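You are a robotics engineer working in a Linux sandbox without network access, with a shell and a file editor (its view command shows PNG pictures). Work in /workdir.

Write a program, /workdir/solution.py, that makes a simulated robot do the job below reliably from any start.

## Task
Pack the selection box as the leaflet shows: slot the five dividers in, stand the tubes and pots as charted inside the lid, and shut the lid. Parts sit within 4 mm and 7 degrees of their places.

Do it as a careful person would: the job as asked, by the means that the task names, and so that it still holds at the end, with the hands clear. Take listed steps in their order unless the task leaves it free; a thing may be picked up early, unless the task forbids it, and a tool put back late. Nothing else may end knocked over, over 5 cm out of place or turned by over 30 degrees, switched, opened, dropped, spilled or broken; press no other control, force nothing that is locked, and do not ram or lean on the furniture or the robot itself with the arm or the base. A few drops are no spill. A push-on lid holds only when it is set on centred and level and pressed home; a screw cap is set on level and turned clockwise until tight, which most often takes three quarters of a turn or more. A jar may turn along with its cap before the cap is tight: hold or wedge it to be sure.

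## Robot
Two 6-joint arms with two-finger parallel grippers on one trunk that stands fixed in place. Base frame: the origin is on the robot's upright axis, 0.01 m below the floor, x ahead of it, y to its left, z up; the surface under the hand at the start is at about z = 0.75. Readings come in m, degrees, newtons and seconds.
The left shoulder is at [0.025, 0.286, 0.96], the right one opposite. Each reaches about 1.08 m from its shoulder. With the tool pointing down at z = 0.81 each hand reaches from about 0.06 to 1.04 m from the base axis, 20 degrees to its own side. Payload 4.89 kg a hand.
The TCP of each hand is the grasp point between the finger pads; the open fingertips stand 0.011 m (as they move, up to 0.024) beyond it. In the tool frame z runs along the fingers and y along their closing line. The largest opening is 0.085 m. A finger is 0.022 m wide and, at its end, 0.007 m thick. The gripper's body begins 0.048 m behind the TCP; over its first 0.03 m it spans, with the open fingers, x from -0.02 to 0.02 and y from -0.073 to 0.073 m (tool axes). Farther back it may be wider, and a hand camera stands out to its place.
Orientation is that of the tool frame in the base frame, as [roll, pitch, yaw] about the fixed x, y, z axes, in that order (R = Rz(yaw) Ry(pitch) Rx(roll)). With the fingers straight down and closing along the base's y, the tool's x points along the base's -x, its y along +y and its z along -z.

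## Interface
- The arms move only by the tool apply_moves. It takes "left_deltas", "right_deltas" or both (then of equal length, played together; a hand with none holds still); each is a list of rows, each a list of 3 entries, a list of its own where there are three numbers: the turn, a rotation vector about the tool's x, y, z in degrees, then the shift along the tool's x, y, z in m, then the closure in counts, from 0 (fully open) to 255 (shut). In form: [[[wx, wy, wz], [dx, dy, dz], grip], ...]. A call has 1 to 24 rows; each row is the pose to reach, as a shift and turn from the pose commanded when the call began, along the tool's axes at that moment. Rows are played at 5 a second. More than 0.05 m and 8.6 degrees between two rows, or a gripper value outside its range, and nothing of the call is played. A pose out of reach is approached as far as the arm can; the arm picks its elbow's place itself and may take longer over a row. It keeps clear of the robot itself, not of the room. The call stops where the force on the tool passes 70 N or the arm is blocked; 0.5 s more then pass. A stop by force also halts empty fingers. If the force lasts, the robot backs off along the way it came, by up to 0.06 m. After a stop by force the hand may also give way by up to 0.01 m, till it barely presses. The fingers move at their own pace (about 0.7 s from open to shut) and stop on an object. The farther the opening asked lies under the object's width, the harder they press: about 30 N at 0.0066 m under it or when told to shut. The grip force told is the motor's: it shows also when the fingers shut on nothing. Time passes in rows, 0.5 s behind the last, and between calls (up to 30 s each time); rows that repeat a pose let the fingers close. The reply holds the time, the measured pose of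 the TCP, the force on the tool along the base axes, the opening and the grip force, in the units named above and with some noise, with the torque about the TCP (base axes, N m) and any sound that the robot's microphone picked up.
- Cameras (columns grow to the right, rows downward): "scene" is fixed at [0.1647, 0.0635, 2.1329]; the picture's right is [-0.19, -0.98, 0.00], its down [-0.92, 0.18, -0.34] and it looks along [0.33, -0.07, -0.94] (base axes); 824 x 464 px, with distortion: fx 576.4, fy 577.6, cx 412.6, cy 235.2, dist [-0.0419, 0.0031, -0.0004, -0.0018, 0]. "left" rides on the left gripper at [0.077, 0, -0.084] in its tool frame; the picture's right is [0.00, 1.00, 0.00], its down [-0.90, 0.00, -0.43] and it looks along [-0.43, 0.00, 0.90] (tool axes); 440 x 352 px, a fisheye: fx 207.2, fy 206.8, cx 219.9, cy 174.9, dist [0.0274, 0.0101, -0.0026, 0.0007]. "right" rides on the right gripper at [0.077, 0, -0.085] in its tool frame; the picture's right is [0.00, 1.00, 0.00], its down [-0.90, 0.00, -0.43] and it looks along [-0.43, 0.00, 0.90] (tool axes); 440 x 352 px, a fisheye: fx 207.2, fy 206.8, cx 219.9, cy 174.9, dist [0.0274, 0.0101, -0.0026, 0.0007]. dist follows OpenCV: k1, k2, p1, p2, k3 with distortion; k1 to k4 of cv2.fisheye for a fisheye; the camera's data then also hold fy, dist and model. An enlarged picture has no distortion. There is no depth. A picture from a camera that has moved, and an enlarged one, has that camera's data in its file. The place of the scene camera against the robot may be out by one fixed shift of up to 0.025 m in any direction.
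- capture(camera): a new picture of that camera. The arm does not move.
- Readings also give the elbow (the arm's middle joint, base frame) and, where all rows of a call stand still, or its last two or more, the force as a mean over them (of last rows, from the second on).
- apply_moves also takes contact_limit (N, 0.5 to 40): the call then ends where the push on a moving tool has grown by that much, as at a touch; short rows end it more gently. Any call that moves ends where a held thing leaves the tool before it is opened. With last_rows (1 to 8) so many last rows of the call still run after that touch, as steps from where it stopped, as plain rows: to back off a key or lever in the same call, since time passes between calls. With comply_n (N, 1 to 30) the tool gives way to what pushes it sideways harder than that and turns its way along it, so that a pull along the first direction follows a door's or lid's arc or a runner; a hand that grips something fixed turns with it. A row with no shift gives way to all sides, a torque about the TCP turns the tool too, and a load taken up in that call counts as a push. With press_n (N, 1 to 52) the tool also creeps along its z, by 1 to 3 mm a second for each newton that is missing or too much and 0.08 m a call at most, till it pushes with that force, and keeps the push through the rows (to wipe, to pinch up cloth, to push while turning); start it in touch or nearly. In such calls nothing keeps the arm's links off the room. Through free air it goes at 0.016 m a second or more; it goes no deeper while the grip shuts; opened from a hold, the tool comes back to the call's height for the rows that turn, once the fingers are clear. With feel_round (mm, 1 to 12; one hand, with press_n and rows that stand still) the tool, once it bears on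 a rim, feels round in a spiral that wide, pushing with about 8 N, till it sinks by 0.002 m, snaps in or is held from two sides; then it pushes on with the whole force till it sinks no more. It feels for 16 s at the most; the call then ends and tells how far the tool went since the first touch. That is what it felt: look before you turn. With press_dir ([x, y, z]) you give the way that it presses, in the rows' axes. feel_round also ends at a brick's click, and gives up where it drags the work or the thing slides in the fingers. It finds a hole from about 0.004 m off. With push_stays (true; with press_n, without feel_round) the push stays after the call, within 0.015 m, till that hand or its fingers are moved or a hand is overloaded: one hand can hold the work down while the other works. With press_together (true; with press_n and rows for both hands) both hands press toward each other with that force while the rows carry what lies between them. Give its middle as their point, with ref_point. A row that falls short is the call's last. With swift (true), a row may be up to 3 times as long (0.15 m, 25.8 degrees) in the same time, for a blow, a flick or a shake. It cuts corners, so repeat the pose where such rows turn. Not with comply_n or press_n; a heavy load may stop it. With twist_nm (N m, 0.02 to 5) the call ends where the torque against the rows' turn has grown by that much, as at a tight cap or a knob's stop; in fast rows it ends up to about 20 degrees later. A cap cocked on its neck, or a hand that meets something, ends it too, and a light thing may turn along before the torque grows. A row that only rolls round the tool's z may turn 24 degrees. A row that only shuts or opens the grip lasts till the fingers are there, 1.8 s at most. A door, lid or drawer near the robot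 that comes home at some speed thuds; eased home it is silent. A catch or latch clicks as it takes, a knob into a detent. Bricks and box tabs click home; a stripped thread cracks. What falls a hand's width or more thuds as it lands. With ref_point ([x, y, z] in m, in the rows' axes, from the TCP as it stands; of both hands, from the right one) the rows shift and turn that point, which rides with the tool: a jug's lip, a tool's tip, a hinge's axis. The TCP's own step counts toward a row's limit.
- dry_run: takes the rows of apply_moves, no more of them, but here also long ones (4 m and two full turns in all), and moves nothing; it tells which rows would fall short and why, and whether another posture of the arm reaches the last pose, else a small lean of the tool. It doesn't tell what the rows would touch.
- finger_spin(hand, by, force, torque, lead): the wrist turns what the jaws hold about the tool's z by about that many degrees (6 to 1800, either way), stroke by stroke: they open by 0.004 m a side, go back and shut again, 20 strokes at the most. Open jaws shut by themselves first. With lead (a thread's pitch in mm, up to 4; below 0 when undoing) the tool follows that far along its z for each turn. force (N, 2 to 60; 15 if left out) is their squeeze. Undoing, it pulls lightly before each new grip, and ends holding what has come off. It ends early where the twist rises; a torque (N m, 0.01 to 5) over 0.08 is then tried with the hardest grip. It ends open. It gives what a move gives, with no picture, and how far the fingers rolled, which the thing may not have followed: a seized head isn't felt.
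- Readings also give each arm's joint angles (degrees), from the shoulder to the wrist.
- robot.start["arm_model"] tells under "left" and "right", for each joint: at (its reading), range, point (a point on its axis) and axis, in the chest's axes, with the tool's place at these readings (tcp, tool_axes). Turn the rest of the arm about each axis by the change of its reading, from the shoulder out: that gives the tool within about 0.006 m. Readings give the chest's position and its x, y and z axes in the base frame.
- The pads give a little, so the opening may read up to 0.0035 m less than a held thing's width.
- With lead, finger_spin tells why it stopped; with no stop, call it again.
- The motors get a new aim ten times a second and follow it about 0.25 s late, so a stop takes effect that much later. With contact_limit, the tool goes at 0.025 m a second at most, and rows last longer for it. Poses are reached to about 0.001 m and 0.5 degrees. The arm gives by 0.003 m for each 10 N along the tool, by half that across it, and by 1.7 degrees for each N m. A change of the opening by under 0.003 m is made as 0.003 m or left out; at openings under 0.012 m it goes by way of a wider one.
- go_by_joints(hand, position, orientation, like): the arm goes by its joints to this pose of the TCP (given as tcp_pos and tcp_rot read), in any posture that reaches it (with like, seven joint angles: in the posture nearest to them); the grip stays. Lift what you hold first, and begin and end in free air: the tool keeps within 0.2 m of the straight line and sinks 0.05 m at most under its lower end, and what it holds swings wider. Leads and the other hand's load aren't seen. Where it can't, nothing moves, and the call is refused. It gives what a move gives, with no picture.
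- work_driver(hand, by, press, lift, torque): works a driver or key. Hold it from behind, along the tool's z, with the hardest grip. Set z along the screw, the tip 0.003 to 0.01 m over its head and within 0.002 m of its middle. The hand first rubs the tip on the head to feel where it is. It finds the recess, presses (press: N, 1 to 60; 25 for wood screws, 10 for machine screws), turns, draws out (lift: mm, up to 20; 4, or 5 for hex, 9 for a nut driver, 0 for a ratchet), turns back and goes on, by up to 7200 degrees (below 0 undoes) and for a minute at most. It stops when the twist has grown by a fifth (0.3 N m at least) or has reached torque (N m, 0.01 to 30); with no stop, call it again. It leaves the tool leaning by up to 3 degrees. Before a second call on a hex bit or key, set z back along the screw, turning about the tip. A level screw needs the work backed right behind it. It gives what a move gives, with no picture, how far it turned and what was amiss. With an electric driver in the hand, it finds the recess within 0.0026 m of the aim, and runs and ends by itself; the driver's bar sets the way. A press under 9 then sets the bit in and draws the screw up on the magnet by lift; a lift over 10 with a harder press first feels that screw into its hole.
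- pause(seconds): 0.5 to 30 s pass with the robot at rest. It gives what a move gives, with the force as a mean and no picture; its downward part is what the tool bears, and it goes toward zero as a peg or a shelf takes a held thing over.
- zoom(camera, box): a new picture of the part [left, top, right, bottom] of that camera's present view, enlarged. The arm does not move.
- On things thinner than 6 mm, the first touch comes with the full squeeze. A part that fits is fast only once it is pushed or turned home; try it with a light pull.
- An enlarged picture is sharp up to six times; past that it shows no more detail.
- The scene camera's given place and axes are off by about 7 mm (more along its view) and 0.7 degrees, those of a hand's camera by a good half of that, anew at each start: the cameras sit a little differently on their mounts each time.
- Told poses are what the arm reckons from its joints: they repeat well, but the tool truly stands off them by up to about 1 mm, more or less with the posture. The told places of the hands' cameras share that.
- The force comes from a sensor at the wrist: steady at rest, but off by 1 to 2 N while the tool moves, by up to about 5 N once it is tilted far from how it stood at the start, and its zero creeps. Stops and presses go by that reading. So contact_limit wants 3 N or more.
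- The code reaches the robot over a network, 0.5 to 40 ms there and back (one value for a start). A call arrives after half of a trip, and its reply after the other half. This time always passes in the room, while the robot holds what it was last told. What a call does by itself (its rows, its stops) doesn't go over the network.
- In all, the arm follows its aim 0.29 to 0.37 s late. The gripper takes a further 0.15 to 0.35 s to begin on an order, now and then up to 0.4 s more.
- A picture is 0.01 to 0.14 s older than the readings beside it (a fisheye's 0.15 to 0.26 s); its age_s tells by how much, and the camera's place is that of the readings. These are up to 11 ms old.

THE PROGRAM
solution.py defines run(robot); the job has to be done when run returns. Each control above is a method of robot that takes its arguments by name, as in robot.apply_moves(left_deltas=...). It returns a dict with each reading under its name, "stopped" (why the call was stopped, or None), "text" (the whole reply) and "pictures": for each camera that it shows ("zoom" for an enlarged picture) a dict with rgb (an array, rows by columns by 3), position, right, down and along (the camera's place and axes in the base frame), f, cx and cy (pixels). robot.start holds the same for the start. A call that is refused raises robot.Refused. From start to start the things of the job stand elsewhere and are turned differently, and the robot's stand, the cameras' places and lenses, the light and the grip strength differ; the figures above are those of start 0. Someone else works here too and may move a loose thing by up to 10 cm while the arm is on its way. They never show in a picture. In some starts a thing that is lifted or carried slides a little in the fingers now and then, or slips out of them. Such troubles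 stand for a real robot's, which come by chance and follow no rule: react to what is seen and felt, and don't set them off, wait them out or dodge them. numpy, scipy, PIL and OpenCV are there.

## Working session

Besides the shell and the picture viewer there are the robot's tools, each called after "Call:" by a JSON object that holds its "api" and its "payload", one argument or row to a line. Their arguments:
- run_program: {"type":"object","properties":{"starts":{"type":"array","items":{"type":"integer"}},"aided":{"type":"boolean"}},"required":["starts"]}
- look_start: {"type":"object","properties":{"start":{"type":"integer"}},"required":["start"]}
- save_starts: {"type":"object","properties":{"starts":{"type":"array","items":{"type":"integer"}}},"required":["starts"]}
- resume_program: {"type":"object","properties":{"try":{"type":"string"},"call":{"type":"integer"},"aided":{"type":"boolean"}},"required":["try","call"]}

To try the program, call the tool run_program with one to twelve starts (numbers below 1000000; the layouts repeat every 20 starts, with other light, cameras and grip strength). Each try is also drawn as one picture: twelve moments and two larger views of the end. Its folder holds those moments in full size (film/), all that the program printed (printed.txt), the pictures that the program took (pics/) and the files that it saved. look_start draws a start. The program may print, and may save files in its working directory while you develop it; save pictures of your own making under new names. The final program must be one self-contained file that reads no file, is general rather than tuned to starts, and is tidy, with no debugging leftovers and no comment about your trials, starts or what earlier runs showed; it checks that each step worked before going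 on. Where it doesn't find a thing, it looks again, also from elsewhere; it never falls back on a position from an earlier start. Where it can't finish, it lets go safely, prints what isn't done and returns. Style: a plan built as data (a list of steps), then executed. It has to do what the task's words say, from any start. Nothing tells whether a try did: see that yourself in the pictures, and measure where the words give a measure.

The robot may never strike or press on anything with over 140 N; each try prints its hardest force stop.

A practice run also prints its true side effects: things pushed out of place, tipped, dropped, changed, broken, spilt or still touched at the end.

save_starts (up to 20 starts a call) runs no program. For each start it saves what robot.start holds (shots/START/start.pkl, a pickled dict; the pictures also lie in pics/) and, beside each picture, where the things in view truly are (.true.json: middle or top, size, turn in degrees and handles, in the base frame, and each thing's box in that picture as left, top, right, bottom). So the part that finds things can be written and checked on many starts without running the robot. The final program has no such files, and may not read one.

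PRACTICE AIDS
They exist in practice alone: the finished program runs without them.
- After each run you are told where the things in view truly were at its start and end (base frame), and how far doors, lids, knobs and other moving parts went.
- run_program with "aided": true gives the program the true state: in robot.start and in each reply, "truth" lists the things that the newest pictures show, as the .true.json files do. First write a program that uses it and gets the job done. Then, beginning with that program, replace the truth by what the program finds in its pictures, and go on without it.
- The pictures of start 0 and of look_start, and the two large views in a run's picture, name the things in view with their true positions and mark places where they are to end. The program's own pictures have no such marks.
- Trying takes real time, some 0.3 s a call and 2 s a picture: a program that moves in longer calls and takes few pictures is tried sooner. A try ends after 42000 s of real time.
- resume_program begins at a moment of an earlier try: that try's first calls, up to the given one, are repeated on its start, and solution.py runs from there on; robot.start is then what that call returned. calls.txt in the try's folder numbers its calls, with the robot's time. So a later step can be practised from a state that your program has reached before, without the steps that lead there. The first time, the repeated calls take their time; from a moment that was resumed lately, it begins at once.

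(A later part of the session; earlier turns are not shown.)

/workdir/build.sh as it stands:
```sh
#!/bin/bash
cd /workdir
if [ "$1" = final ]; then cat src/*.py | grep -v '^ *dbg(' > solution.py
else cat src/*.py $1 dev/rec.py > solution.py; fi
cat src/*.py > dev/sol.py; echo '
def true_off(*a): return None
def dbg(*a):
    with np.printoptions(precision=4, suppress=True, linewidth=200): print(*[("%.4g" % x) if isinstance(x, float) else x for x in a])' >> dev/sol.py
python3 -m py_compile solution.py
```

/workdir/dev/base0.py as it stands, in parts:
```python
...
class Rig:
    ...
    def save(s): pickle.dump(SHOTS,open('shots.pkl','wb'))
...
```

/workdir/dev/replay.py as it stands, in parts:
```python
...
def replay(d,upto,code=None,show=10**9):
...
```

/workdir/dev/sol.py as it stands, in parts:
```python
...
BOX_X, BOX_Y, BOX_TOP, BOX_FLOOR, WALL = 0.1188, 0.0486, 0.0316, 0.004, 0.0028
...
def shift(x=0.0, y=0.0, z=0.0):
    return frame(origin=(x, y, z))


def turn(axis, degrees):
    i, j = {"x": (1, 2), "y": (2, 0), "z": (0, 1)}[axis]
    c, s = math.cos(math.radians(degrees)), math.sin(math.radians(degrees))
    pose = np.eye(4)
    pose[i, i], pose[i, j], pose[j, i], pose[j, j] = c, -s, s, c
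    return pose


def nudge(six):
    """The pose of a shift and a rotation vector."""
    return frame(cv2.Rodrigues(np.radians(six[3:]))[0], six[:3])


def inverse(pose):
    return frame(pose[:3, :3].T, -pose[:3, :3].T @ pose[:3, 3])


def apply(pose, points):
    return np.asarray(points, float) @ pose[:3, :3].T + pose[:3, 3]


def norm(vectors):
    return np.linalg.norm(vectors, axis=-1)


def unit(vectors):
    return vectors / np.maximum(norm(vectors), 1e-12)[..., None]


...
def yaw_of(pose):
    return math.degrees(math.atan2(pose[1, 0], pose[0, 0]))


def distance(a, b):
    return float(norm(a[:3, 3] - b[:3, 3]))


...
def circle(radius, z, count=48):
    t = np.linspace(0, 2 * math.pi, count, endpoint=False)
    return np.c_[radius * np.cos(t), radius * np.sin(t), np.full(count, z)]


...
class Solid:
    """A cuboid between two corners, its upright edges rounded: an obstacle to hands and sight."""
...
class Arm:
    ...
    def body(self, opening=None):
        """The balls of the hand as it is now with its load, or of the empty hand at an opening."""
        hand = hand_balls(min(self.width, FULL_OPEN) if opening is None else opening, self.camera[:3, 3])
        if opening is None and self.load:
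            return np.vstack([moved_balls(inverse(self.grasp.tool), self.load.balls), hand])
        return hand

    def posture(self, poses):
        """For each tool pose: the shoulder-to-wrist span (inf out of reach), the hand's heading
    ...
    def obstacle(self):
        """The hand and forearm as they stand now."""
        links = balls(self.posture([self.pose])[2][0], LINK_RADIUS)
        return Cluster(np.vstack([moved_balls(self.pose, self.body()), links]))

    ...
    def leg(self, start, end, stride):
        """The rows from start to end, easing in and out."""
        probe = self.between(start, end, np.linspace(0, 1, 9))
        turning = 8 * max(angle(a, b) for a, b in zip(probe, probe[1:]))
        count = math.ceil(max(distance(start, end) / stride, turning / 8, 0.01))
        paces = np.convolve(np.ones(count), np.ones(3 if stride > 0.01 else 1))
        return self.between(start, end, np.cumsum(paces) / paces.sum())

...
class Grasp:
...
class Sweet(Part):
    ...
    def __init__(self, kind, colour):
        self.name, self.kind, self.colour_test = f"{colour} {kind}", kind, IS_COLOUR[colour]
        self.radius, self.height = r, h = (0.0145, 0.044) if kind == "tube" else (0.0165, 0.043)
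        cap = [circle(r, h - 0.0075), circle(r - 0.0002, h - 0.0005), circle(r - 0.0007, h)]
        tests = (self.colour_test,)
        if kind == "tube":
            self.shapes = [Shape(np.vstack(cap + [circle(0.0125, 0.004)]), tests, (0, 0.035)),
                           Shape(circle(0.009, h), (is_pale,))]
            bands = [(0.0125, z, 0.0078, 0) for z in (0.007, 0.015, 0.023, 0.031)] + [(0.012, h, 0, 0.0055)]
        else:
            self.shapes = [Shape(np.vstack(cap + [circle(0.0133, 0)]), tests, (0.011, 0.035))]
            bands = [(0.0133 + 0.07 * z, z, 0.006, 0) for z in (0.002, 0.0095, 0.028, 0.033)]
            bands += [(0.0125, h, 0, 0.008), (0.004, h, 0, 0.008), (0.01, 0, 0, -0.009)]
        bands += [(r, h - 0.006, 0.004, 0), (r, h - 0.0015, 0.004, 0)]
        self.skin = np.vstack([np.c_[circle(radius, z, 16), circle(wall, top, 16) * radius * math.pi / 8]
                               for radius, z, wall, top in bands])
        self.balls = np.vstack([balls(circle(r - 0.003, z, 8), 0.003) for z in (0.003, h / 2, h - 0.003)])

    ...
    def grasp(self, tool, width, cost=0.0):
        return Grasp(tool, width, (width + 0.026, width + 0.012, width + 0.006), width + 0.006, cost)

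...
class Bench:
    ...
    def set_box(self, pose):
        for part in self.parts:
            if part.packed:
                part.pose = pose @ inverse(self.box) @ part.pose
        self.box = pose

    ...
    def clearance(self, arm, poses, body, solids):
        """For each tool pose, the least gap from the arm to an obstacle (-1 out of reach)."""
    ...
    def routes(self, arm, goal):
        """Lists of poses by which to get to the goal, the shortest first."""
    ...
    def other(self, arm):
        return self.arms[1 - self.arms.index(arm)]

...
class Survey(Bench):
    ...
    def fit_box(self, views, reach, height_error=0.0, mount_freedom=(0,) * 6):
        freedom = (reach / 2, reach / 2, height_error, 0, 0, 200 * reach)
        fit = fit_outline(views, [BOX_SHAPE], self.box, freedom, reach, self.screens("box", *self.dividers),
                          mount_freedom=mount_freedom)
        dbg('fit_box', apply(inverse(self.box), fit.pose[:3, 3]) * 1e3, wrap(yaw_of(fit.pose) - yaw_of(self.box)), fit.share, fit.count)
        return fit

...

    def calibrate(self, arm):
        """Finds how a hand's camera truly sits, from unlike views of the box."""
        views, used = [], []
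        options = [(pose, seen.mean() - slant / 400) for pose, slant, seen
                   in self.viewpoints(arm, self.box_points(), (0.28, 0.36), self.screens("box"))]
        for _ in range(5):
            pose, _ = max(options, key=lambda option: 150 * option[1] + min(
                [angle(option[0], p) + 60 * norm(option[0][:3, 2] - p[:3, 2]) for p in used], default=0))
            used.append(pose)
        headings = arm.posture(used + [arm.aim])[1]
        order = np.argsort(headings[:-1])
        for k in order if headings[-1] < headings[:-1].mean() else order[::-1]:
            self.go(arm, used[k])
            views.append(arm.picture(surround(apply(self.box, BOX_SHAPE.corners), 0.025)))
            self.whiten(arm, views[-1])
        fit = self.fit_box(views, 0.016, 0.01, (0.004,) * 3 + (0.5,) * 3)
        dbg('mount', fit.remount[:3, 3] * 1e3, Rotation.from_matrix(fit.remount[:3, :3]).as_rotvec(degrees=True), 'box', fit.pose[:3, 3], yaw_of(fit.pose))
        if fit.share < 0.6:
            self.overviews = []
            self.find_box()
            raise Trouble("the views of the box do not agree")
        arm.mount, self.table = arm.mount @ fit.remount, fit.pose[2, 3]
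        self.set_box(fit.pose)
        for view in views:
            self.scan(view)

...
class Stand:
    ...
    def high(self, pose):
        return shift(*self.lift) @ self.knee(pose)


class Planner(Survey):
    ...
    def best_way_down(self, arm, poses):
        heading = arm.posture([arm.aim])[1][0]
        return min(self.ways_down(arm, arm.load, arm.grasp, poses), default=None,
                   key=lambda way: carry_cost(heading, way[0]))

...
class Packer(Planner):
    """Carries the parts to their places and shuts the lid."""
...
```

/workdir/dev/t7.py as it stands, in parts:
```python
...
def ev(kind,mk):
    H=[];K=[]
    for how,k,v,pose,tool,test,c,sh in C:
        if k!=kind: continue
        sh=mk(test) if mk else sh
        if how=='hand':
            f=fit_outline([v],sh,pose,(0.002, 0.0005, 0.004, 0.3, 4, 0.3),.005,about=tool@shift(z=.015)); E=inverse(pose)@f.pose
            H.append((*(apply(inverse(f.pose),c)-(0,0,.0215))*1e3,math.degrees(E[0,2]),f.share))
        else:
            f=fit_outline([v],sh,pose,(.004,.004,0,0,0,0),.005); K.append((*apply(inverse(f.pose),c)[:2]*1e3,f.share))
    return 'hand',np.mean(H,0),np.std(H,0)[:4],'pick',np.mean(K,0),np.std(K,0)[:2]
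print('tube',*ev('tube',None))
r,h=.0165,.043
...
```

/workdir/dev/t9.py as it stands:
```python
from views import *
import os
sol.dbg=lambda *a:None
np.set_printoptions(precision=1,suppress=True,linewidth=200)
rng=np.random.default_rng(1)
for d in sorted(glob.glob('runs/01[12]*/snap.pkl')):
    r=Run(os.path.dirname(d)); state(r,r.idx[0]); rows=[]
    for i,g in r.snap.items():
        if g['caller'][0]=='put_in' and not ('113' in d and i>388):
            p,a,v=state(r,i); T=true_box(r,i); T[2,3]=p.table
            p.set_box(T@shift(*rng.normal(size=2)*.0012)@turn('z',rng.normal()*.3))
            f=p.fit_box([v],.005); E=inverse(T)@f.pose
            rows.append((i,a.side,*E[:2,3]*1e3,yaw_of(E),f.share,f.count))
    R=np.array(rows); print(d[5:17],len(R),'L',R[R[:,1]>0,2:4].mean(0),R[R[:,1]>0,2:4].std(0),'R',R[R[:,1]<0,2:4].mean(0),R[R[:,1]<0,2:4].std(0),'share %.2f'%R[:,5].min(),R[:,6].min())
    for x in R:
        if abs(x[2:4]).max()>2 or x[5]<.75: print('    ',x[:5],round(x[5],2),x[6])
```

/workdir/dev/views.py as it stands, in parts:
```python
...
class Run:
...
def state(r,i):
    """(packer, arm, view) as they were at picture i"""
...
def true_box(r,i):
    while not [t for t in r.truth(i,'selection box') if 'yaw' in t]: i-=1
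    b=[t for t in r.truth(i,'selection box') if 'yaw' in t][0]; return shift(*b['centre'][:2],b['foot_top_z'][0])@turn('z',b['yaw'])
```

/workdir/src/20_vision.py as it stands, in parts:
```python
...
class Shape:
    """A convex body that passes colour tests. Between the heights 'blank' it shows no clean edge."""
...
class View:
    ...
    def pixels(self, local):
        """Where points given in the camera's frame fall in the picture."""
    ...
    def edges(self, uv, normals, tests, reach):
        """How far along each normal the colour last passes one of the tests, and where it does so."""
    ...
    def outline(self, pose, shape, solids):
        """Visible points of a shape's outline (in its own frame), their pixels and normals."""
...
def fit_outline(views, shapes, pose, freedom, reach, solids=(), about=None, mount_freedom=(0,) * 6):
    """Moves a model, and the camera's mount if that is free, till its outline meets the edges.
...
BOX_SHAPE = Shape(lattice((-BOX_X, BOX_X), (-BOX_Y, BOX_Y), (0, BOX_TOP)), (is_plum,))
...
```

```bash
cd /workdir && python3 - <<'E'
s=open('dev/t7.py').read()
s=s[:s.index("print('tube'")]+'''
def mk(q):
    r,h,ch,fr,fz=np.array(q)/1e3
    cap=[circle(r,h-.0075),circle(r-.0002,h-ch),circle(r-.0002-ch*.3,h-ch*.3),circle(r-.0002-ch,h)]
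    return lambda t:[Shape(np.vstack(cap+[circle(fr,fz)]),(t,),(.011,.035))]
def res(q):
    out={}
    for how,k,v,pose,tool,test,c,sh in C:
        if k!='pot': continue
        sh=mk(q)(test)
        if how=='hand': pose=shift(z=c[2]-.0215-pose[2,3])@pose
        f=fit_outline([v],sh,pose,(.003,.003,0,0,0,0),.004)
        pts,uv,n=v.outline(f.pose,sh[0],[]); off,ok=v.edges(uv,n,sh[0].tests,5); sc=v.focal[0]/distance(v.pose,f.pose)/1e3
        az=abs(np.degrees(np.arctan2(pts[:,1],pts[:,0])))
        for name,m in (('capfar',(pts[:,2]>.03)&(az<35)),('capmid',(pts[:,2]>.03)&(az>35)&(az<70)),('capside',(pts[:,2]>.03)&(az>70)&(az<110)),('capnear',(pts[:,2]>.03)&(az>130)),('footnear',(pts[:,2]<.003)&(az>150)),('footside',(pts[:,2]<.012)&(az<135))):
            if (m&ok).sum()>2: out.setdefault((how,name),[]).append(np.median(off[m&ok])/sc)
    return {k:(round(float(np.median(x)),2),len(x)) for k,x in sorted(out.items())}
for q in eval(sys.argv[1]):
    print(q,*ev('pot',mk(q))); print('    ',res(q))
'''
open('dev/t7.py','w').write(s)
E
python3 dev/t7.py "[(16.5,43,.5,13.3,0),(16.5,42,.5,13.3,0),(16.5,42,.5,13.5,1),(16.2,42.5,.5,13.5,1)]"; python3 - <<'E'
import json,glob
t=json.load(open(glob.glob('/workdir/shots/0/pics/*scene.true.json')[0]))
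t=t if isinstance(t,list) else list(t.values())[-1]
for x in t:
    if 'red' in str(x): print(x)
E
```

```text
(16.5, 43, 0.5, 13.3, 0) hand [ 1.46 -0.42 -0.35 -1.55  0.94] [0.82 0.68 0.57 0.47] pick [ 0.81 -0.26  0.72] [0.65 0.55]
     {('hand', 'capfar'): (-0.01, 16), ('hand', 'capmid'): (-0.09, 16), ('hand', 'capnear'): (-0.18, 1), ('hand', 'footnear'): (-0.38, 15), ('hand', 'footside'): (-0.13, 15), ('pick', 'capfar'): (-0.03, 19), ('pick', 'capmid'): (-0.11, 19), ('pick', 'capside'): (-0.28, 19), ('pick', 'footnear'): (-0.32, 19), ('pick', 'footside'): (-1.03, 19)}
(16.5, 42, 0.5, 13.3, 0) hand [ 1.44 -0.42 -1.08 -0.13  0.94] [0.78 0.69 0.49 0.44] pick [ 0.22 -0.24  0.77] [0.68 0.58]
     {('hand', 'capfar'): (0.04, 16), ('hand', 'capmid'): (0.01, 16), ('hand', 'footnear'): (0.48, 15), ('hand', 'footside'): (0.37, 15), ('pick', 'capfar'): (0.06, 19), ('pick', 'capmid'): (-0.0, 19), ('pick', 'capside'): (-0.12, 19), ('pick', 'footnear'): (0.17, 19), ('pick', 'footside'): (-0.81, 19)}
(16.5, 42, 0.5, 13.5, 1) hand [ 1.25 -0.42 -0.73  0.82  0.94] [0.89 0.69 0.67 0.92] pick [ 0.22 -0.24  0.74] [0.68 0.58]
     {('hand', 'capfar'): (0.03, 16), ('hand', 'capmid'): (-0.0, 16), ('hand', 'footnear'): (0.71, 15), ('hand', 'footside'): (0.27, 15), ('pick', 'capfar'): (0.04, 19), ('pick', 'capmid'): (-0.01, 19), ('pick', 'capside'): (-0.12, 19), ('pick', 'footnear'): (0.29, 19), ('pick', 'footside'): (-0.85, 19)}
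(16.2, 42.5, 0.5, 13.5, 1) hand [ 1.28 -0.42 -0.72  0.7   0.92] [0.73 0.68 0.66 0.5 ] pick [ 0.18 -0.24  0.74] [0.68 0.59]
     {('hand', 'capfar'): (0.02, 16), ('hand', 'capmid'): (0.05, 16), ('hand', 'capnear'): (0.6, 1), ('hand', 'capside'): (0.09, 2), ('hand', 'footnear'): (0.57, 16), ('hand', 'footside'): (0.21, 15), ('pick', 'capfar'): (0.0, 19), ('pick', 'capmid'): (0.07, 19), ('pick', 'capside'): (0.15, 19), ('pick', 'footnear'): (0.44, 19), ('pick', 'footside'): (-1.01, 19)}
{'name': 'red straw tube', 'centre': [0.786, -0.223, 0.772], 'size': [0.029, 0.029, 0.044], 'yaw': 132.0, 'tilt': 0, 'foot_top_z': [0.75, 0.794], 'box': [471, 172, 483, 189]}
{'name': 'red sherbet pot', 'centre': [0.661, -0.216, 0.771], 'size': [0.033, 0.033, 0.043], 'yaw': -73.0, 'tilt': 0, 'foot_top_z': [0.75, 0.793], 'box': [479, 216, 493, 234]}
```

```bash
cd /workdir && sed -i "s/(.011,.035)/(.0015,.035)/; s/f=fit_outline(\[v\],sh,pose,(0.002/pose=pose@shift(.0008); f=fit_outline([v],sh,pose,(0.002/" dev/t7.py && python3 dev/t7.py "[(16.35,42.5,.6,13.3,0),(16.3,42.5,.7,13.3,0),(16.3,42.6,.8,13.4,0)]"
```

```text
(16.35, 42.5, 0.6, 13.3, 0) hand [ 1.02 -0.42 -0.4   0.35  0.96] [0.71 0.69 0.53 0.45] pick [ 0.3  -0.25  0.81] [0.67 0.58]
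     {('hand', 'capfar'): (0.03, 16), ('hand', 'capmid'): (0.03, 16), ('hand', 'capnear'): (0.19, 1), ('hand', 'footnear'): (0.14, 15), ('hand', 'footside'): (0.17, 15), ('pick', 'capfar'): (0.01, 19), ('pick', 'capmid'): (0.03, 19), ('pick', 'capside'): (-0.03, 19), ('pick', 'footnear'): (0.16, 19), ('pick', 'footside'): (-0.66, 19)}
(16.3, 42.5, 0.7, 13.3, 0) hand [ 1.07 -0.42 -0.63  0.27  0.95] [0.8  0.68 0.63 0.65] pick [ 0.19 -0.25  0.81] [0.68 0.58]
     {('hand', 'capfar'): (0.03, 16), ('hand', 'capmid'): (0.05, 16), ('hand', 'capnear'): (0.15, 1), ('hand', 'footnear'): (0.3, 15), ('hand', 'footside'): (0.3, 15), ('pick', 'capfar'): (0.01, 19), ('pick', 'capmid'): (0.06, 19), ('pick', 'capside'): (0.06, 19), ('pick', 'footnear'): (0.2, 19), ('pick', 'footside'): (-0.63, 19)}
(16.3, 42.6, 0.8, 13.4, 0) hand [ 0.92 -0.42 -0.43  0.31  0.95] [0.77 0.68 0.64 0.53] pick [ 0.19 -0.24  0.82] [0.67 0.58]
     {('hand', 'capfar'): (0.02, 16), ('hand', 'capmid'): (0.06, 16), ('hand', 'capnear'): (0.46, 1), ('hand', 'footnear'): (0.18, 16), ('hand', 'footside'): (0.14, 15), ('pick', 'capfar'): (-0.01, 19), ('pick', 'capmid'): (0.06, 19), ('pick', 'capside'): (0.06, 19), ('pick', 'footnear'): (0.16, 19), ('pick', 'footside'): (-0.7, 19)}
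```

```bash
cd /workdir && cat > /tmp/e.py <<'E'
import sys; sys.path.insert(0,'dev'); from ed import *
sub(P,"(0.0165, 0.043)","(0.0163, 0.0426)")
sub(P,"[circle(0.0133, 0)]), tests, (0.011, 0.035))","[circle(0.0135, 0)]), tests, (0.0015, 0.034))")
sub(S,"""        fit = fit_outline(views, [BOX_SHAPE], self.box, freedom, reach, self.screens("box", *self.dividers),
                          mount_freedom=mount_freedom)
""","""        # A wall seen at a glancing angle mirrors the bench: a make-believe eave keeps its foot out of the fit.
        eave = Solid(self.box, (-BOX_X - 0.006, -BOX_Y - 0.006, 0.026), (BOX_X + 0.006, BOX_Y + 0.006, 0.027))
        screens = self.screens("box", *self.dividers) + [eave]
        fit = fit_outline(views, [BOX_SHAPE], self.box, freedom, reach, screens, mount_freedom=mount_freedom)
""")
E
python3 /tmp/e.py && ./build.sh && sed -i 's/01\[12\]\*/012*/' dev/t9.py && python3 dev/t9.py 2>/dev/null; ls runs/012_start118; grep -n -B12 -A3 "no clear" runs/012_start118/log.txt | head -40 | cut -c1-200
```

```text
012_start105 31 L [0.3 0.3] [0.4 0.3] R [0.2 0.3] [0.4 0.3] share 0.88 16.0
012_start111 20 L [0.6 0.2] [0.1 0.2] R [0.4 0.5] [0.2 0.4] share 0.71 13.0
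     [261.   -1.    0.6   0.1   0.3] 0.71 17.0
     [270.   -1.    0.3   1.    0.1] 0.72 13.0
012_start113 28 L [nan nan] [nan nan] R [ 0.3 -0.2] [0.3 0.8] share 0.85 40.0
012_start115 31 L [ 0.  -0.1] [0.4 0.4] R [-0.7  1.8] [0.4 0.6] share 0.74 14.0
     [212.   -1.   -0.4   2.2  -0.2] 0.78 43.0
     [230.   -1.   -1.5   2.4  -0.3] 0.97 38.0
     [239.   -1.   -1.3   2.4  -0.3] 1.0 45.0
     [248.   -1.   -1.2   2.8  -0.3] 0.92 35.0
     [257.   -1.   -1.1   2.6  -0.2] 1.0 44.0
     [330.   -1.   -0.3   1.6  -0.2] 0.74 14.0
     [368.   -1.   -0.4   2.   -0.1] 0.83 40.0
     [377.   -1.   -0.4   2.   -0.1] 0.89 39.0
012_start116 30 L [ 0.5 -0.2] [0.2 0.5] R [1.5 0.3] [0.2 0.4] share 0.86 33.0
012_start117 32 L [-0.6 -0.5] [0.3 0.4] R [1.2 0.2] [0.9 0.3] share 0.77 16.0
     [252.   -1.    2.6  -0.2  -0.5] 0.89 62.0
     [261.   -1.    2.5  -0.2  -0.5] 0.94 77.0
calls.txt
film
film.png
log.txt
pics
printed.txt
rec.pkl
solution.py
143-[172]   cand green tube [ 0.577  -0.03    0.7402] 1 248
144-[174] gripped False 0.000576 0.0293 29.7
145-[178] fit_box [-0.3923 -0.1784  0.    ] 0.1096 0.9815 106
146-[180] in_hand green tube [-0.3594 -0.0766 -0.3299] 0.3291 0.9858 208 was [-0.7  0.3 -0. ] tilt 0 TRUE [-0.2  0.3  0.3] tilt 0
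147-[183]    ! apply_moves stopped in row 15 (left hand): the force on the tool changed by as much as was asked; the  {}
148-[183] seat [ 0.3326 -0.2523 -0.2282] 0.0293
149-[187] fit_box [0.0412 0.175  0.    ] -0.06458 1 110
150-[187] refit green tube [ 0.2509 -0.4943] 1 248 TRUE [ 0.1  0.1 -0.2] tilt 0
151-[187] PLACED green tube [ 0.6  0.3 -0.2] tilt 0 True
152-[187] PLAN purple tube left 6.921 tilt 16 w 0.029 0.003382 14.28 0.055 [0. 0. 0.]
153-[191]   cand purple tube [0.8456 0.1924 0.7402] 0.9965 285
154-[196] gripped False 0.0005084 0.0293 29.6
155:[197] FAIL fill cell 2 of the back row no clear way for the left hand
156:[197] FAIL fill cell 2 of the back row no clear way for the left hand
157:[197] FAIL fill cell 2 of the back row no clear way for the left hand
158:[197] FAIL fill cell 2 of the back row no clear way for the left hand
159-[197] ASIDE purple tube [0.58   0.07   0.7402] 0 16.1
160:[197] FAIL clear the hands no clear way for the left hand
161-[197] ASIDE purple tube [0.58   0.07   0.7402] 0 16.1
162:[197] FAIL clear the hands no clear way for the left hand
163-[197] ASIDE purple tube [0.58   0.07   0.7402] 0 16.1
164:[197] FAIL clear the hands no clear way for the left hand
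165-[197] ASIDE purple tube [0.58   0.07   0.7402] 0 16.1
166:[197] FAIL clear the hands no clear way for the left hand
167-[197] cpu 15.11
```

```bash
cd /workdir && cat > /tmp/e.py <<'E'
import sys; sys.path.insert(0,'dev'); from ed import *
sub(S,"""        fit = fit_outline(views, [BOX_SHAPE], self.box, freedom, reach, screens, mount_freedom=mount_freedom)
""","""        shapes = [BOX_SHAPE] + [Shape(apply(one.place, one.shapes[0].corners), (is_pale,), (0, BOX_TOP))
                                for one in self.dividers if all(other.packed for other in self.dividers)]
        fit = fit_outline(views, shapes, self.box, freedom, reach, screens, mount_freedom=mount_freedom)
""")
E
python3 /tmp/e.py && ./build.sh && python3 dev/t9.py 2>/dev/null
```

```text
012_start105 31 L [0.3 0.3] [0.4 0.3] R [0.3 0.2] [0.4 0.3] share 0.53 23.0
     [251.   -1.    0.1   0.7  -0.2] 0.73 346.0
     [260.   -1.    0.2   0.7  -0.2] 0.7 339.0
     [306.   -1.    0.2   0.2  -0.3] 0.53 161.0
     [315.   -1.    1.1  -0.1  -0.3] 0.53 171.0
     [354.    1.    0.8   0.2  -0.1] 0.73 220.0
     [373.   -1.    0.3   0.2  -0.2] 0.7 180.0
     [382.   -1.    1.   -0.2  -0.2] 0.69 178.0
012_start111 20 L [0.5 0.2] [0.1 0.2] R [0.4 0.3] [0.4 0.2] share 0.59 49.0
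     [183.   -1.    0.1   0.1   0.4] 0.74 278.0
     [192.   -1.   -0.    0.1   0.4] 0.64 227.0
     [222.    1.    0.6   0.5   0.6] 0.69 245.0
     [261.   -1.    1.1   0.3   0.4] 0.59 149.0
     [270.   -1.    0.6   0.5   0.4] 0.59 135.0
012_start113 28 L [nan nan] [nan nan] R [ 0.3 -0.1] [0.3 0.8] share 0.66 57.0
     [238.   -1.    0.2  -1.4  -0.7] 0.71 228.0
     [247.   -1.    0.2  -1.5  -0.7] 0.74 273.0
     [319.   -1.    0.6   1.2  -0.5] 0.66 205.0
     [328.   -1.    0.8   1.2  -0.5] 0.67 232.0
     [360.   -1.    0.4  -0.5  -0.7] 0.73 184.0
012_start115 31 L [ 0.1 -0.1] [0.4 0.4] R [-0.7  1.6] [0.2 0.7] share 0.50 57.0
     [174.    1.   -0.2   0.2   0. ] 0.74 236.0
     [194.   -1.   -1.2   1.1  -0.3] 0.74 183.0
     [212.   -1.   -0.8   2.   -0.3] 0.64 177.0
     [221.   -1.   -0.8   1.9  -0.3] 0.74 240.0
     [230.   -1.   -0.7   2.5  -0.2] 0.66 188.0
     [239.   -1.   -0.6   2.4  -0.2] 0.72 218.0
     [248.   -1.   -0.5   3.1   0.1] 0.5 144.0
     [257.   -1.   -0.4   2.8   0.1] 0.54 154.0
     [284.   -1.   -0.6   1.1  -0.2] 0.71 302.0
     [293.   -1.   -0.7   1.3  -0.2] 0.65 278.0
     [312.   -1.   -0.6   0.9  -0.3] 0.66 240.0
     [321.   -1.   -0.7   0.8  -0.2] 0.63 235.0
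     [330.   -1.   -0.6   1.1  -0.2] 0.67 252.0
     [339.   -1.   -0.5   1.3  -0.2] 0.65 268.0
     [348.   -1.   -0.4   1.6  -0.1] 0.69 83.0
     [368.   -1.   -0.4   1.6  -0.1] 0.62 86.0
     [377.   -1.   -0.4   1.7  -0.1] 0.67 81.0
012_start116 30 L [ 0.5 -0.1] [0.2 0.5] R [1.7 0.3] [0.3 0.3] share 0.68 62.0
     [176.    1.    0.5  -0.8  -0.2] 0.72 246.0
     [185.    1.    0.3  -0.7  -0.2] 0.73 278.0
     [204.    1.    0.8  -0.8  -0.2] 0.69 186.0
     [213.    1.    0.4  -0.5  -0.3] 0.71 237.0
     [225.   -1.    1.5   0.4  -0.2] 0.74 211.0
     [243.   -1.    1.7   0.4  -0.1] 0.74 197.0
     [297.   -1.    1.4  -0.1  -0.1] 0.73 292.0
     [306.   -1.    1.3  -0.   -0. ] 0.7 224.0
     [315.  -1.   2.  -0.  -0.] 0.7 279.0
     [324.   -1.    1.8   0.   -0. ] 0.72 292.0
     [333.   -1.    1.8  -0.3   0.1] 0.69 202.0
     [342.   -1.    2.3   0.9   0. ] 0.68 199.0
     [360.   -1.    1.7   0.6  -0.1] 0.74 230.0
     [369.   -1.    1.9   0.7  -0.1] 0.7 237.0
012_start117 32 L [-0.6 -0.6] [0.3 0.5] R [0.4 0.1] [0.5 0.3] share 0.64 54.0
     [179.    1.   -0.3  -0.5   0.1] 0.74 284.0
     [225.   -1.    0.1   0.5  -0.5] 0.73 348.0
     [234.   -1.    0.1   0.2  -0.5] 0.68 316.0
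     [243.   -1.    0.1   0.3  -0.3] 0.64 286.0
     [252.   -1.    1.2  -0.3  -0.5] 0.68 224.0
     [261.   -1.    1.3  -0.3  -0.5] 0.66 236.0
     [270.   -1.   -0.1  -0.2  -0.4] 0.74 228.0
     [311.    1.   -0.5  -1.1   0. ] 0.7 175.0
     [329.    1.   -0.6  -1.   -0.1] 0.69 194.0
     [338.    1.   -0.4  -1.   -0.1] 0.72 209.0
     [347.    1.   -0.3  -1.3   0.1] 0.72 171.0
     [356.    1.   -0.3  -1.4   0.1] 0.72 179.0
     [372.    1.   -0.4  -1.    0. ] 0.75 164.0
     [381.    1.   -0.4  -1.    0. ] 0.72 177.0
```

```bash
cd /workdir && cat > dev/t7.py <<'E'
from views import *
import os
sol.dbg=lambda *a:None
np.set_printoptions(precision=2,suppress=True,linewidth=200)
for d in sorted(glob.glob('runs/012*/snap.pkl')):
    r=Run(os.path.dirname(d)); state(r,r.idx[0])
    for name in ('right','left'):
        data=[]
        for i,g in r.snap.items():
            if g['arm']==name and g['caller'][0] in('put_in','calibrate') and i<380:
                p,a,v=state(r,i); T=true_box(r,i); 
                v.pose=v.pose@inverse(g['mount'])@r.mount[name]; p.set_box(T)
                f=p.fit_box([v],.005,.002); p.set_box(f.pose)
                eave=Solid(p.box,(-BOX_X-.006,-BOX_Y-.006,.026),(BOX_X+.006,BOX_Y+.006,.027))
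                pts,uv,n=v.outline(f.pose,BOX_SHAPE,p.screens('box',*p.dividers)+[eave]); off,ok=v.edges(uv,n,BOX_SHAPE.tests,3); ok&=abs(off)<2
                data.append((i,g['caller'][0],v,apply(T,pts[ok]),(uv+off[:,None]*n)[ok],n[ok],a.told_camera,(inverse(T)@f.pose)[:3,3]*1e3,a.pose))
        if not data: continue
        def res(x,sel=None):
            return np.concatenate([((v.pixels(apply(inverse(v.pose@nudge(np.r_[x[:3]/1e3,x[3:6]])),P+x[6:]/1e3))-uv)*n).sum(1)*norm(P-v.eye)/v.focal[0]*1e3 for i,c,v,P,uv,n,*_ in data])
        s=least_squares(lambda x:np.r_[res(x),x[6:]*3,x[:6]],np.zeros(9),loss='soft_l1',f_scale=.5)
        cam=data[0][6]; M=nudge(np.r_[s.x[:3]/1e3,s.x[3:6]]); D=cam@M@inverse(cam)
        print(d[9:17],name,len(data),'corr',s.x,'rms %.2f -> %.2f'%(np.sqrt(np.mean(res(np.zeros(9))**2)),np.sqrt(np.mean(res(s.x)**2))),'at tips',(apply(D,(0,0,.02))-(0,0,.02))*1e3,'at 7cm',(apply(D,(0,0,.07))-(0,0,.07))*1e3)
        if '115' in d and name=='right':
            for x in data[:5]: print('   ',x[0],x[7],len(x[3]),x[8][:3,3],x[8][:3,2],round(yaw_of(x[8])))
E
python3 dev/t7.py
```

```text
start105 right 22 corr [-0.28 -0.76  0.09 -0.15  0.08 -0.18  0.47 -0.12 -0.49] rms 0.69 -> 0.32 at tips [ 0.37 -0.02  0.2 ] at 7cm [ 0.24 -0.03  0.2 ]
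start105 left 18 corr [-0.01  0.19 -0.2   0.03  0.01 -0.1   0.55 -0.11  0.18] rms 0.54 -> 0.33 at tips [-0.04  0.05 -0.23] at 7cm [-0.01  0.02 -0.23]
start111 right 9 corr [-0.1   1.07  0.18  0.19 -0.    0.1   0.76 -0.37  0.76] rms 0.89 -> 0.39 at tips [-0.7  -0.15 -0.04] at 7cm [-0.53 -0.12 -0.04]
start111 left 21 corr [ 0.46  0.18  0.33  0.02 -0.12  0.29  0.41 -0.32  0.07] rms 0.82 -> 0.38 at tips [-0.25  0.08  0.25] at 7cm [-0.23  0.09  0.25]
start113 right 32 corr [-0.27  0.18  0.18  0.04  0.12 -0.42  0.4   0.3  -0.18] rms 0.94 -> 0.52 at tips [-0.15  0.17  0.13] at 7cm [-0.12  0.11  0.13]
start113 left 5 corr [ 0.75 -0.8  -0.09 -0.15 -0.1  -0.19  0.33  0.47 -0.07] rms 0.60 -> 0.34 at tips [0.48 0.6  0.06] at 7cm [0.35 0.45 0.06]
start115 right 24 corr [ 0.38  0.93 -0.12  0.14 -0.04 -0.25 -0.93 -0.53 -0.98] rms 1.41 -> 0.26 at tips [-0.52  0.39 -0.31] at 7cm [-0.39  0.26 -0.31]
    12 [-0.55  0.58 -1.15] 160 [ 0.78 -0.14  0.93] [ 0.    0.42 -0.91] 90
    15 [-0.69  0.65 -1.35] 84 [ 0.75 -0.09  0.96] [ 0.31  0.   -0.95] 180
    18 [-0.68  0.66 -0.73] 160 [ 0.78 -0.04  0.93] [-0.   -0.42 -0.91] -90
    21 [-0.23  0.59 -1.3 ] 115 [ 0.82 -0.16  0.94] [-0.28  0.49 -0.82] -60
    24 [-0.44  0.75 -0.94] 156 [ 0.73 -0.09  0.93] [ 0.42  0.01 -0.91] 0
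start115 left 17 corr [ 0.88  0.76  0.24  0.12 -0.15 -0.06 -0.26 -0.12 -0.55] rms 0.64 -> 0.35 at tips [-0.56  0.57  0.05] at 7cm [-0.45  0.43  0.05]
start116 right 21 corr [-0.37 -0.54  0.25 -0.1   0.1  -0.05 -0.52  1.48 -0.83] rms 1.18 -> 0.43 at tips [ 0.2  -0.13  0.32] at 7cm [ 0.11 -0.07  0.32]
start116 left 19 corr [-0.28  0.27 -0.1   0.05  0.06 -0.22 -0.1   0.4  -0.09] rms 0.59 -> 0.43 at tips [-0.11 -0.05 -0.14] at 7cm [-0.06 -0.09 -0.14]
start117 right 13 corr [-1.88 -0.5   0.06 -0.06  0.35 -0.05 -0.1  -0.76 -0.11] rms 0.74 -> 0.45 at tips [ 0.32 -1.09  0.18] at 7cm [ 0.26 -0.83  0.18]
start117 left 28 corr [-0.78 -1.39  0.09 -0.21  0.07  0.34 -1.24 -0.01  0.47] rms 1.15 -> 0.62 at tips [ 0.82 -0.77  0.4 ] at 7cm [ 0.64 -0.59  0.4 ]
```

```bash
cd /workdir && cat > dev/t7.py <<'E'
from views import *
import os
sol.dbg=lambda *a:None
np.set_printoptions(precision=2,suppress=True,linewidth=200)
rng=np.random.default_rng(1); R=[]
for d in sorted(glob.glob('runs/012*/snap.pkl')):
    r=Run(os.path.dirname(d)); state(r,r.idx[0])
    for i,g in r.snap.items():
        if g['caller'][0]=='put_in' and not ('113' in d and i>388):
            p,a,v=state(r,i); T=true_box(r,i); T[2,3]=p.table; p.set_box(T); T=p.fit_box([v],.005).pose
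            for size in (0.001,.008,.04):
                p.set_box(T@shift(*unit(rng.normal(size=2))*size)@turn('z',rng.normal()*size*150))
                row=[int(d[14:17]),i,size*1e3,all(x.packed for x in p.dividers)]
                for reach in (.005,.015):
                    f=p.fit_box([v],reach); row+=[norm(apply(f.pose,apply(inverse(T),a.pose[:3,3]))-a.pose[:3,3])*1e3,f.share,f.count]
                R.append(row)
R=np.array(R); np.save('/tmp/R.npy',R)
for size in (1,8,40):
  for grid in (0,1):
    X=R[(R[:,2]==size)&(R[:,3]==grid)]; pick=X[:,9]>1.15*X[:,6]; e=np.where(pick,X[:,7],X[:,4]); sh=np.where(pick,X[:,8],X[:,5])
    print(size,grid,len(X),'good',(e<1.5).sum(),'min share of good',np.sort(sh[e<1.5])[:4],'bad shares',np.sort(sh[e>=1.5])[::-1][:10],'err',e[e>=1.5][np.argsort(-sh[e>=1.5])][:10])
E
time python3 dev/t7.py
```

```text
1 0 62 good 62 min share of good [0.86 0.89 0.9  0.91] bad shares [] err []
1 1 110 good 110 min share of good [0.53 0.54 0.55 0.59] bad shares [] err []
8 0 62 good 48 min share of good [0.84 0.85 0.88 0.89] bad shares [1.   1.   0.97 0.96 0.92 0.88 0.52 0.48 0.38 0.29] err [4.02 7.33 6.57 7.8  2.11 8.   6.12 7.2  3.75 6.77]
8 1 110 good 110 min share of good [0.47 0.5  0.52 0.53] bad shares [] err []
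40 0 62 good 0 min share of good [] bad shares [0.93 0.89 0.88 0.81 0.77 0.77 0.76 0.75 0.74 0.73] err [43.47 49.62 45.67 39.57 57.95 36.27 26.28 38.78 35.49 41.76]
40 1 110 good 0 min share of good [] bad shares [0.77 0.73 0.72 0.7  0.7  0.69 0.64 0.63 0.62 0.62] err [46.72 46.87 46.81 46.83 46.91 46.93 46.81 46.75 46.77 46.83]
real	0m55.925s
user	0m55.860s
sys	0m0.169s
```

```bash
cd /workdir && for d in runs/012*; do grep fit_box $d/log.txt | head -4 | awk '{printf "%s/%s  ", $(NF-1), $NF}'; echo; done; grep -h fit_box runs/012_start115/log.txt | tail -12; cat > dev/t7.py <<'E'
import sys; sys.path.insert(0,'dev')
from replay import *
import pickle
for d,n in (('012_start118',197),('012_start111',281),('012_start119',238)):
    try: m,p=replay('runs/'+d,n+5)
    except Exception as e: print(e)
    a=[a for a in p.arms if a.load][0]
    st=dict(box=p.box,holder=p.holder,leaflet=p.leaflet,table=p.table,poses=[x.pose for x in p.parts],packed=[x.packed for x in p.parts],places=[x.place for x in p.parts],arm=p.arms.index(a),load=p.parts.index(a.load),grasp=a.grasp.__dict__,readings=[x.reading for x in p.arms],aims=[x.aim for x in p.arms],start=p.arms[0].robot.start,landmarks=p.landmarks)
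    pickle.dump(st,open('/tmp/st%s.pkl'%d[-3:],'wb')); print(d,a.name,a.load.name)
E
time python3 dev/t7.py 2>&1 | grep -v "no clear"
```

```text
1/100  1/160  0.9363/691  0.9146/675  
0.9908/108  0.9938/159  0.928/477  0.9222/735  
1/97  0.9938/159  0.9782/719  0.9311/568  
1/104  1/160  0.9391/678  0.9399/626  
0.9836/120  0.9667/87  0.9516/472  0.9867/670  
1/122  1/160  0.9893/742  0.9625/770  
0.984/123  0.9875/158  0.9875/790  0.9187/678  
1/113  1/160  0.9637/771  0.9557/755  
[368] fit_box [-0.2425  0.6432  0.    ] 0.1245 0.8393 47
[377] fit_box [-0.0085  0.1573  0.    ] -0.01142 0.902 46
[380] fit_box [-0.1859 -0.7385  0.    ] -0.09344 0.9062 145
[380] fit_box [-0.0044 -0.0112  0.    ] 0.002493 0.9057 144
[380] fit_box [-0.0007 -0.0098  0.    ] 0.004367 0.9057 144
[380] fit_box [ 0.0013 -0.0035  0.    ] 0.001757 0.9057 144
[380] fit_box [-0.0061 -0.0014  0.    ] 0.001491 0.9221 142
[380] fit_box [ 0.0032 -0.0002  0.    ] -0.0009885 0.9221 142
[380] fit_box [-0.0009 -0.0058  0.    ] 0.001345 0.9388 138
[380] fit_box [-0.0027 -0.0006  0.    ] 0.0003742 0.9388 138
[380] fit_box [-0.0002 -0.0002  0.    ] 3.271e-05 0.9388 138
[380] fit_box [-0.     -0.0004  0.    ] 5.065e-05 0.9388 138
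Not done: fill cell 2 of the back row; fill cell 3 of the back row; fill cell 4 of the back row; fill cell 5 of the back row; fill cell 1 of the front row; fill cell 2 of the front row; fill cell 3 of the front row; fill cell 4 of the front row; fill cell 5 of the front row; check the packing; shut the lid
012_start118 left purple tube
Not done: fill cell 1 of the front row; fill cell 2 of the front row; fill cell 3 of the front row; fill cell 4 of the front row; fill cell 5 of the front row; check the packing; shut the lid
012_start111 left red pot
slot in short divider 3: the short divider slipped out of the fingers
slot in short divider 4: the short divider slipped out of the fingers
Not done: fill cell 2 of the back row; fill cell 3 of the back row; fill cell 4 of the back row; fill cell 5 of the back row; fill cell 1 of the front row; fill cell 2 of the front row; fill cell 3 of the front row; fill cell 4 of the front row; fill cell 5 of the front row; check the packing; shut the lid
012_start119 left purple tube
real	1m5.354s
user	1m8.124s
sys	0m0.719s
```

```bash
cd /workdir && cat > dev/t7.py <<'E'
from views import *
np.set_printoptions(precision=3,suppress=True,linewidth=200)
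def load(n):
    g=pickle.load(open('/tmp/st%s.pkl'%n,'rb'))
    class R: start=g['start']
    p=Packer(R()); p.box,p.holder,p.leaflet,p.table,p.landmarks=g['box'],g['holder'],g['leaflet'],g['table'],g['landmarks']
    for x,a,b,c in zip(p.parts,g['poses'],g['packed'],g['places']): x.pose,x.packed,x.place=a,b,c
    for a,r,aim in zip(p.arms,g['readings'],g['aims']): a.reading,a.aim=r,aim
    a=p.arms[g['arm']]; a.load=p.parts[g['load']]; a.grasp=Grasp(**g['grasp']); return p,a
for n in (118,111,119):
    p,a=load(n); st,_=p.best_way_down(a,[p.box@a.load.place]); goal=st.high(p.box@a.load.place); B=inverse(p.box)
    print(n,'from',(B@a.aim)[:3,3],(B@a.aim)[:3,2],a.posture([a.aim])[:2],'to',(B@goal)[:3,3],(B@goal)[:3,2],a.posture([goal])[:2],'world',a.aim[:3,3])
    solids=p.solids()+[p.other(a).obstacle()]; body=a.body(); print(' ends',p.clearance(a,[a.aim,goal],body,solids))
    for k,vias in enumerate(p.routes(a,goal)):
        if k>16: break
        stops=[a.aim]+vias+[goal]
        print('  ',k,[(round(p.clearance(a,a.leg(x,y,.015),body,solids).min()*1e3)) for x,y in zip(stops,stops[1:])],[(B@v)[:3,3] for v in vias])
E
python3 dev/t7.py
```

```text
118 from [0.055 0.135 0.105] [ 0.032 -0.274 -0.961] (array([0.801]), array([14.295])) to [-0.045  0.021  0.109] [-0.139  0.24  -0.961] (array([0.55]), array([-142.86])) world [0.866 0.198 0.846]
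 ends [0.017 0.02 ]
   0 [-15] []
   1 [16, -15, 20] [array([0.055, 0.135, 0.11 ]), array([-0.045,  0.021,  0.11 ])]
   2 [18, -15, 20] [array([0.055, 0.137, 0.11 ]), array([-0.045,  0.021,  0.11 ])]
   3 [11, -13, 20] [array([0.055, 0.135, 0.13 ]), array([-0.045,  0.021,  0.13 ])]
   4 [8, -13, 20] [array([0.049, 0.132, 0.13 ]), array([-0.045,  0.021,  0.13 ])]
   5 [0, -13, 20] [array([0.049, 0.121, 0.16 ]), array([-0.045,  0.021,  0.16 ])]
   6 [10, -12, 20] [array([0.043, 0.132, 0.16 ]), array([-0.045,  0.021,  0.16 ])]
   7 [4, 12, 20] [array([0.049, 0.121, 0.19 ]), array([-0.045,  0.021,  0.19 ])]
   8 [2, 12, 20] [array([0.03 , 0.118, 0.19 ]), array([-0.045,  0.021,  0.19 ])]
   9 [-1, 42, 20] [array([0.043, 0.108, 0.22 ]), array([-0.045,  0.021,  0.22 ])]
   10 [1, 42, 20] [array([0.024, 0.111, 0.22 ]), array([-0.045,  0.021,  0.22 ])]
   11 [-1, 50, 20] [array([0.037, 0.094, 0.26 ]), array([-0.045,  0.021,  0.26 ])]
   12 [0, 50, 20] [array([0.018, 0.098, 0.26 ]), array([-0.045,  0.021,  0.26 ])]
   13 [-4, 50, 20] [array([0.024, 0.066, 0.31 ]), array([-0.045,  0.021,  0.31 ])]
   14 [1, 50, 20] [array([0.012, 0.084, 0.31 ]), array([-0.045,  0.021,  0.31 ])]
   15 [-5, 50, 20] [array([0.018, 0.053, 0.36 ]), array([-0.045,  0.021,  0.36 ])]
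   16 [-2, 50, 20] [array([0.   , 0.056, 0.36 ]), array([-0.045,  0.021,  0.36 ])]
111 from [-0.019  0.145  0.104] [ 0.  0. -1.] (array([0.807]), array([-0.])) to [-0.094 -0.023  0.108] [ 0.     0.002 -1.   ] (array([0.625]), array([0.433])) world [0.92  0.131 0.842]
 ends [0.028 0.018]
   0 [-16] []
   1 [14, -16, 18] [array([-0.024,  0.131,  0.11 ]), array([-0.094, -0.023,  0.11 ])]
   2 [17, -15, 18] [array([-0.024,  0.134,  0.11 ]), array([-0.094, -0.023,  0.11 ])]
   3 [9, -13, 18] [array([-0.024,  0.131,  0.13 ]), array([-0.094, -0.023,  0.13 ])]
   4 [6, -13, 18] [array([-0.029,  0.129,  0.13 ]), array([-0.094, -0.023,  0.13 ])]
   5 [9, -12, 18] [array([-0.024,  0.131,  0.16 ]), array([-0.094, -0.023,  0.16 ])]
   6 [6, -12, 18] [array([-0.034,  0.128,  0.16 ]), array([-0.094, -0.023,  0.16 ])]
   7 [2, 15, 18] [array([-0.029,  0.117,  0.19 ]), array([-0.094, -0.023,  0.19 ])]
   8 [10, 15, 18] [array([-0.039,  0.127,  0.19 ]), array([-0.094, -0.023,  0.19 ])]
   9 [8, 45, 18] [array([-0.029,  0.117,  0.22 ]), array([-0.094, -0.023,  0.22 ])]
   10 [9, 45, 18] [array([-0.043,  0.119,  0.22 ]), array([-0.094, -0.023,  0.22 ])]
   11 [7, 50, 18] [array([-0.034,  0.103,  0.26 ]), array([-0.094, -0.023,  0.26 ])]
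   12 [8, 50, 18] [array([-0.048,  0.105,  0.26 ]), array([-0.094, -0.023,  0.26 ])]
   13 [5, 50, 18] [array([-0.043,  0.074,  0.31 ]), array([-0.094, -0.023,  0.31 ])]
   14 [8, 50, 18] [array([-0.053,  0.091,  0.31 ]), array([-0.094, -0.023,  0.31 ])]
   15 [5, 50, 18] [array([-0.048,  0.06 ,  0.36 ]), array([-0.094, -0.023,  0.36 ])]
   16 [5, 50, 18] [array([-0.063,  0.062,  0.36 ]), array([-0.094, -0.023,  0.36 ])]
119 from [-0.107  0.129  0.106] [ 0.121 -0.388 -0.914] (array([0.803]), array([12.709])) to [-0.043  0.018  0.11 ] [-0.204  0.354 -0.913] (array([0.624]), array([-154.409])) world [0.769 0.005 0.849]
 ends [0.009 0.02 ]
   0 [-16] []
   1 [7, -16, 20] [array([-0.107,  0.129,  0.11 ]), array([-0.043,  0.018,  0.11 ])]
   2 [9, -15, 20] [array([-0.107,  0.131,  0.11 ]), array([-0.043,  0.018,  0.11 ])]
   3 [-7, -14, 20] [array([-0.115,  0.116,  0.13 ]), array([-0.043,  0.018,  0.13 ])]
   4 [1, -14, 20] [array([-0.115,  0.127,  0.13 ]), array([-0.043,  0.018,  0.13 ])]
   5 [-8, -13, 20] [array([-0.115,  0.116,  0.16 ]), array([-0.043,  0.018,  0.16 ])]
   6 [-4, -14, 20] [array([-0.129,  0.114,  0.16 ]), array([-0.043,  0.018,  0.16 ])]
   7 [-10, 11, 20] [array([-0.122,  0.102,  0.19 ]), array([-0.043,  0.018,  0.19 ])]
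   8 [-2, 10, 20] [array([-0.136,  0.114,  0.19 ]), array([-0.043,  0.018,  0.19 ])]
   9 [-9, 41, 20] [array([-0.122,  0.102,  0.22 ]), array([-0.043,  0.018,  0.22 ])]
   10 [-3, 40, 20] [array([-0.143,  0.108,  0.22 ]), array([-0.043,  0.018,  0.22 ])]
   11 [-9, 50, 20] [array([-0.129,  0.089,  0.26 ]), array([-0.043,  0.018,  0.26 ])]
   12 [-4, 50, 20] [array([-0.15 ,  0.094,  0.26 ]), array([-0.043,  0.018,  0.26 ])]
   13 [-10, 50, 20] [array([-0.143,  0.063,  0.31 ]), array([-0.043,  0.018,  0.31 ])]
   14 [-7, 50, 20] [array([-0.157,  0.081,  0.31 ]), array([-0.043,  0.018,  0.31 ])]
   15 [-10, 50, 20] [array([-0.15 ,  0.049,  0.36 ]), array([-0.043,  0.018,  0.36 ])]
   16 [-6, 50, 20] [array([-0.171,  0.055,  0.36 ]), array([-0.043,  0.018,  0.36 ])]
```

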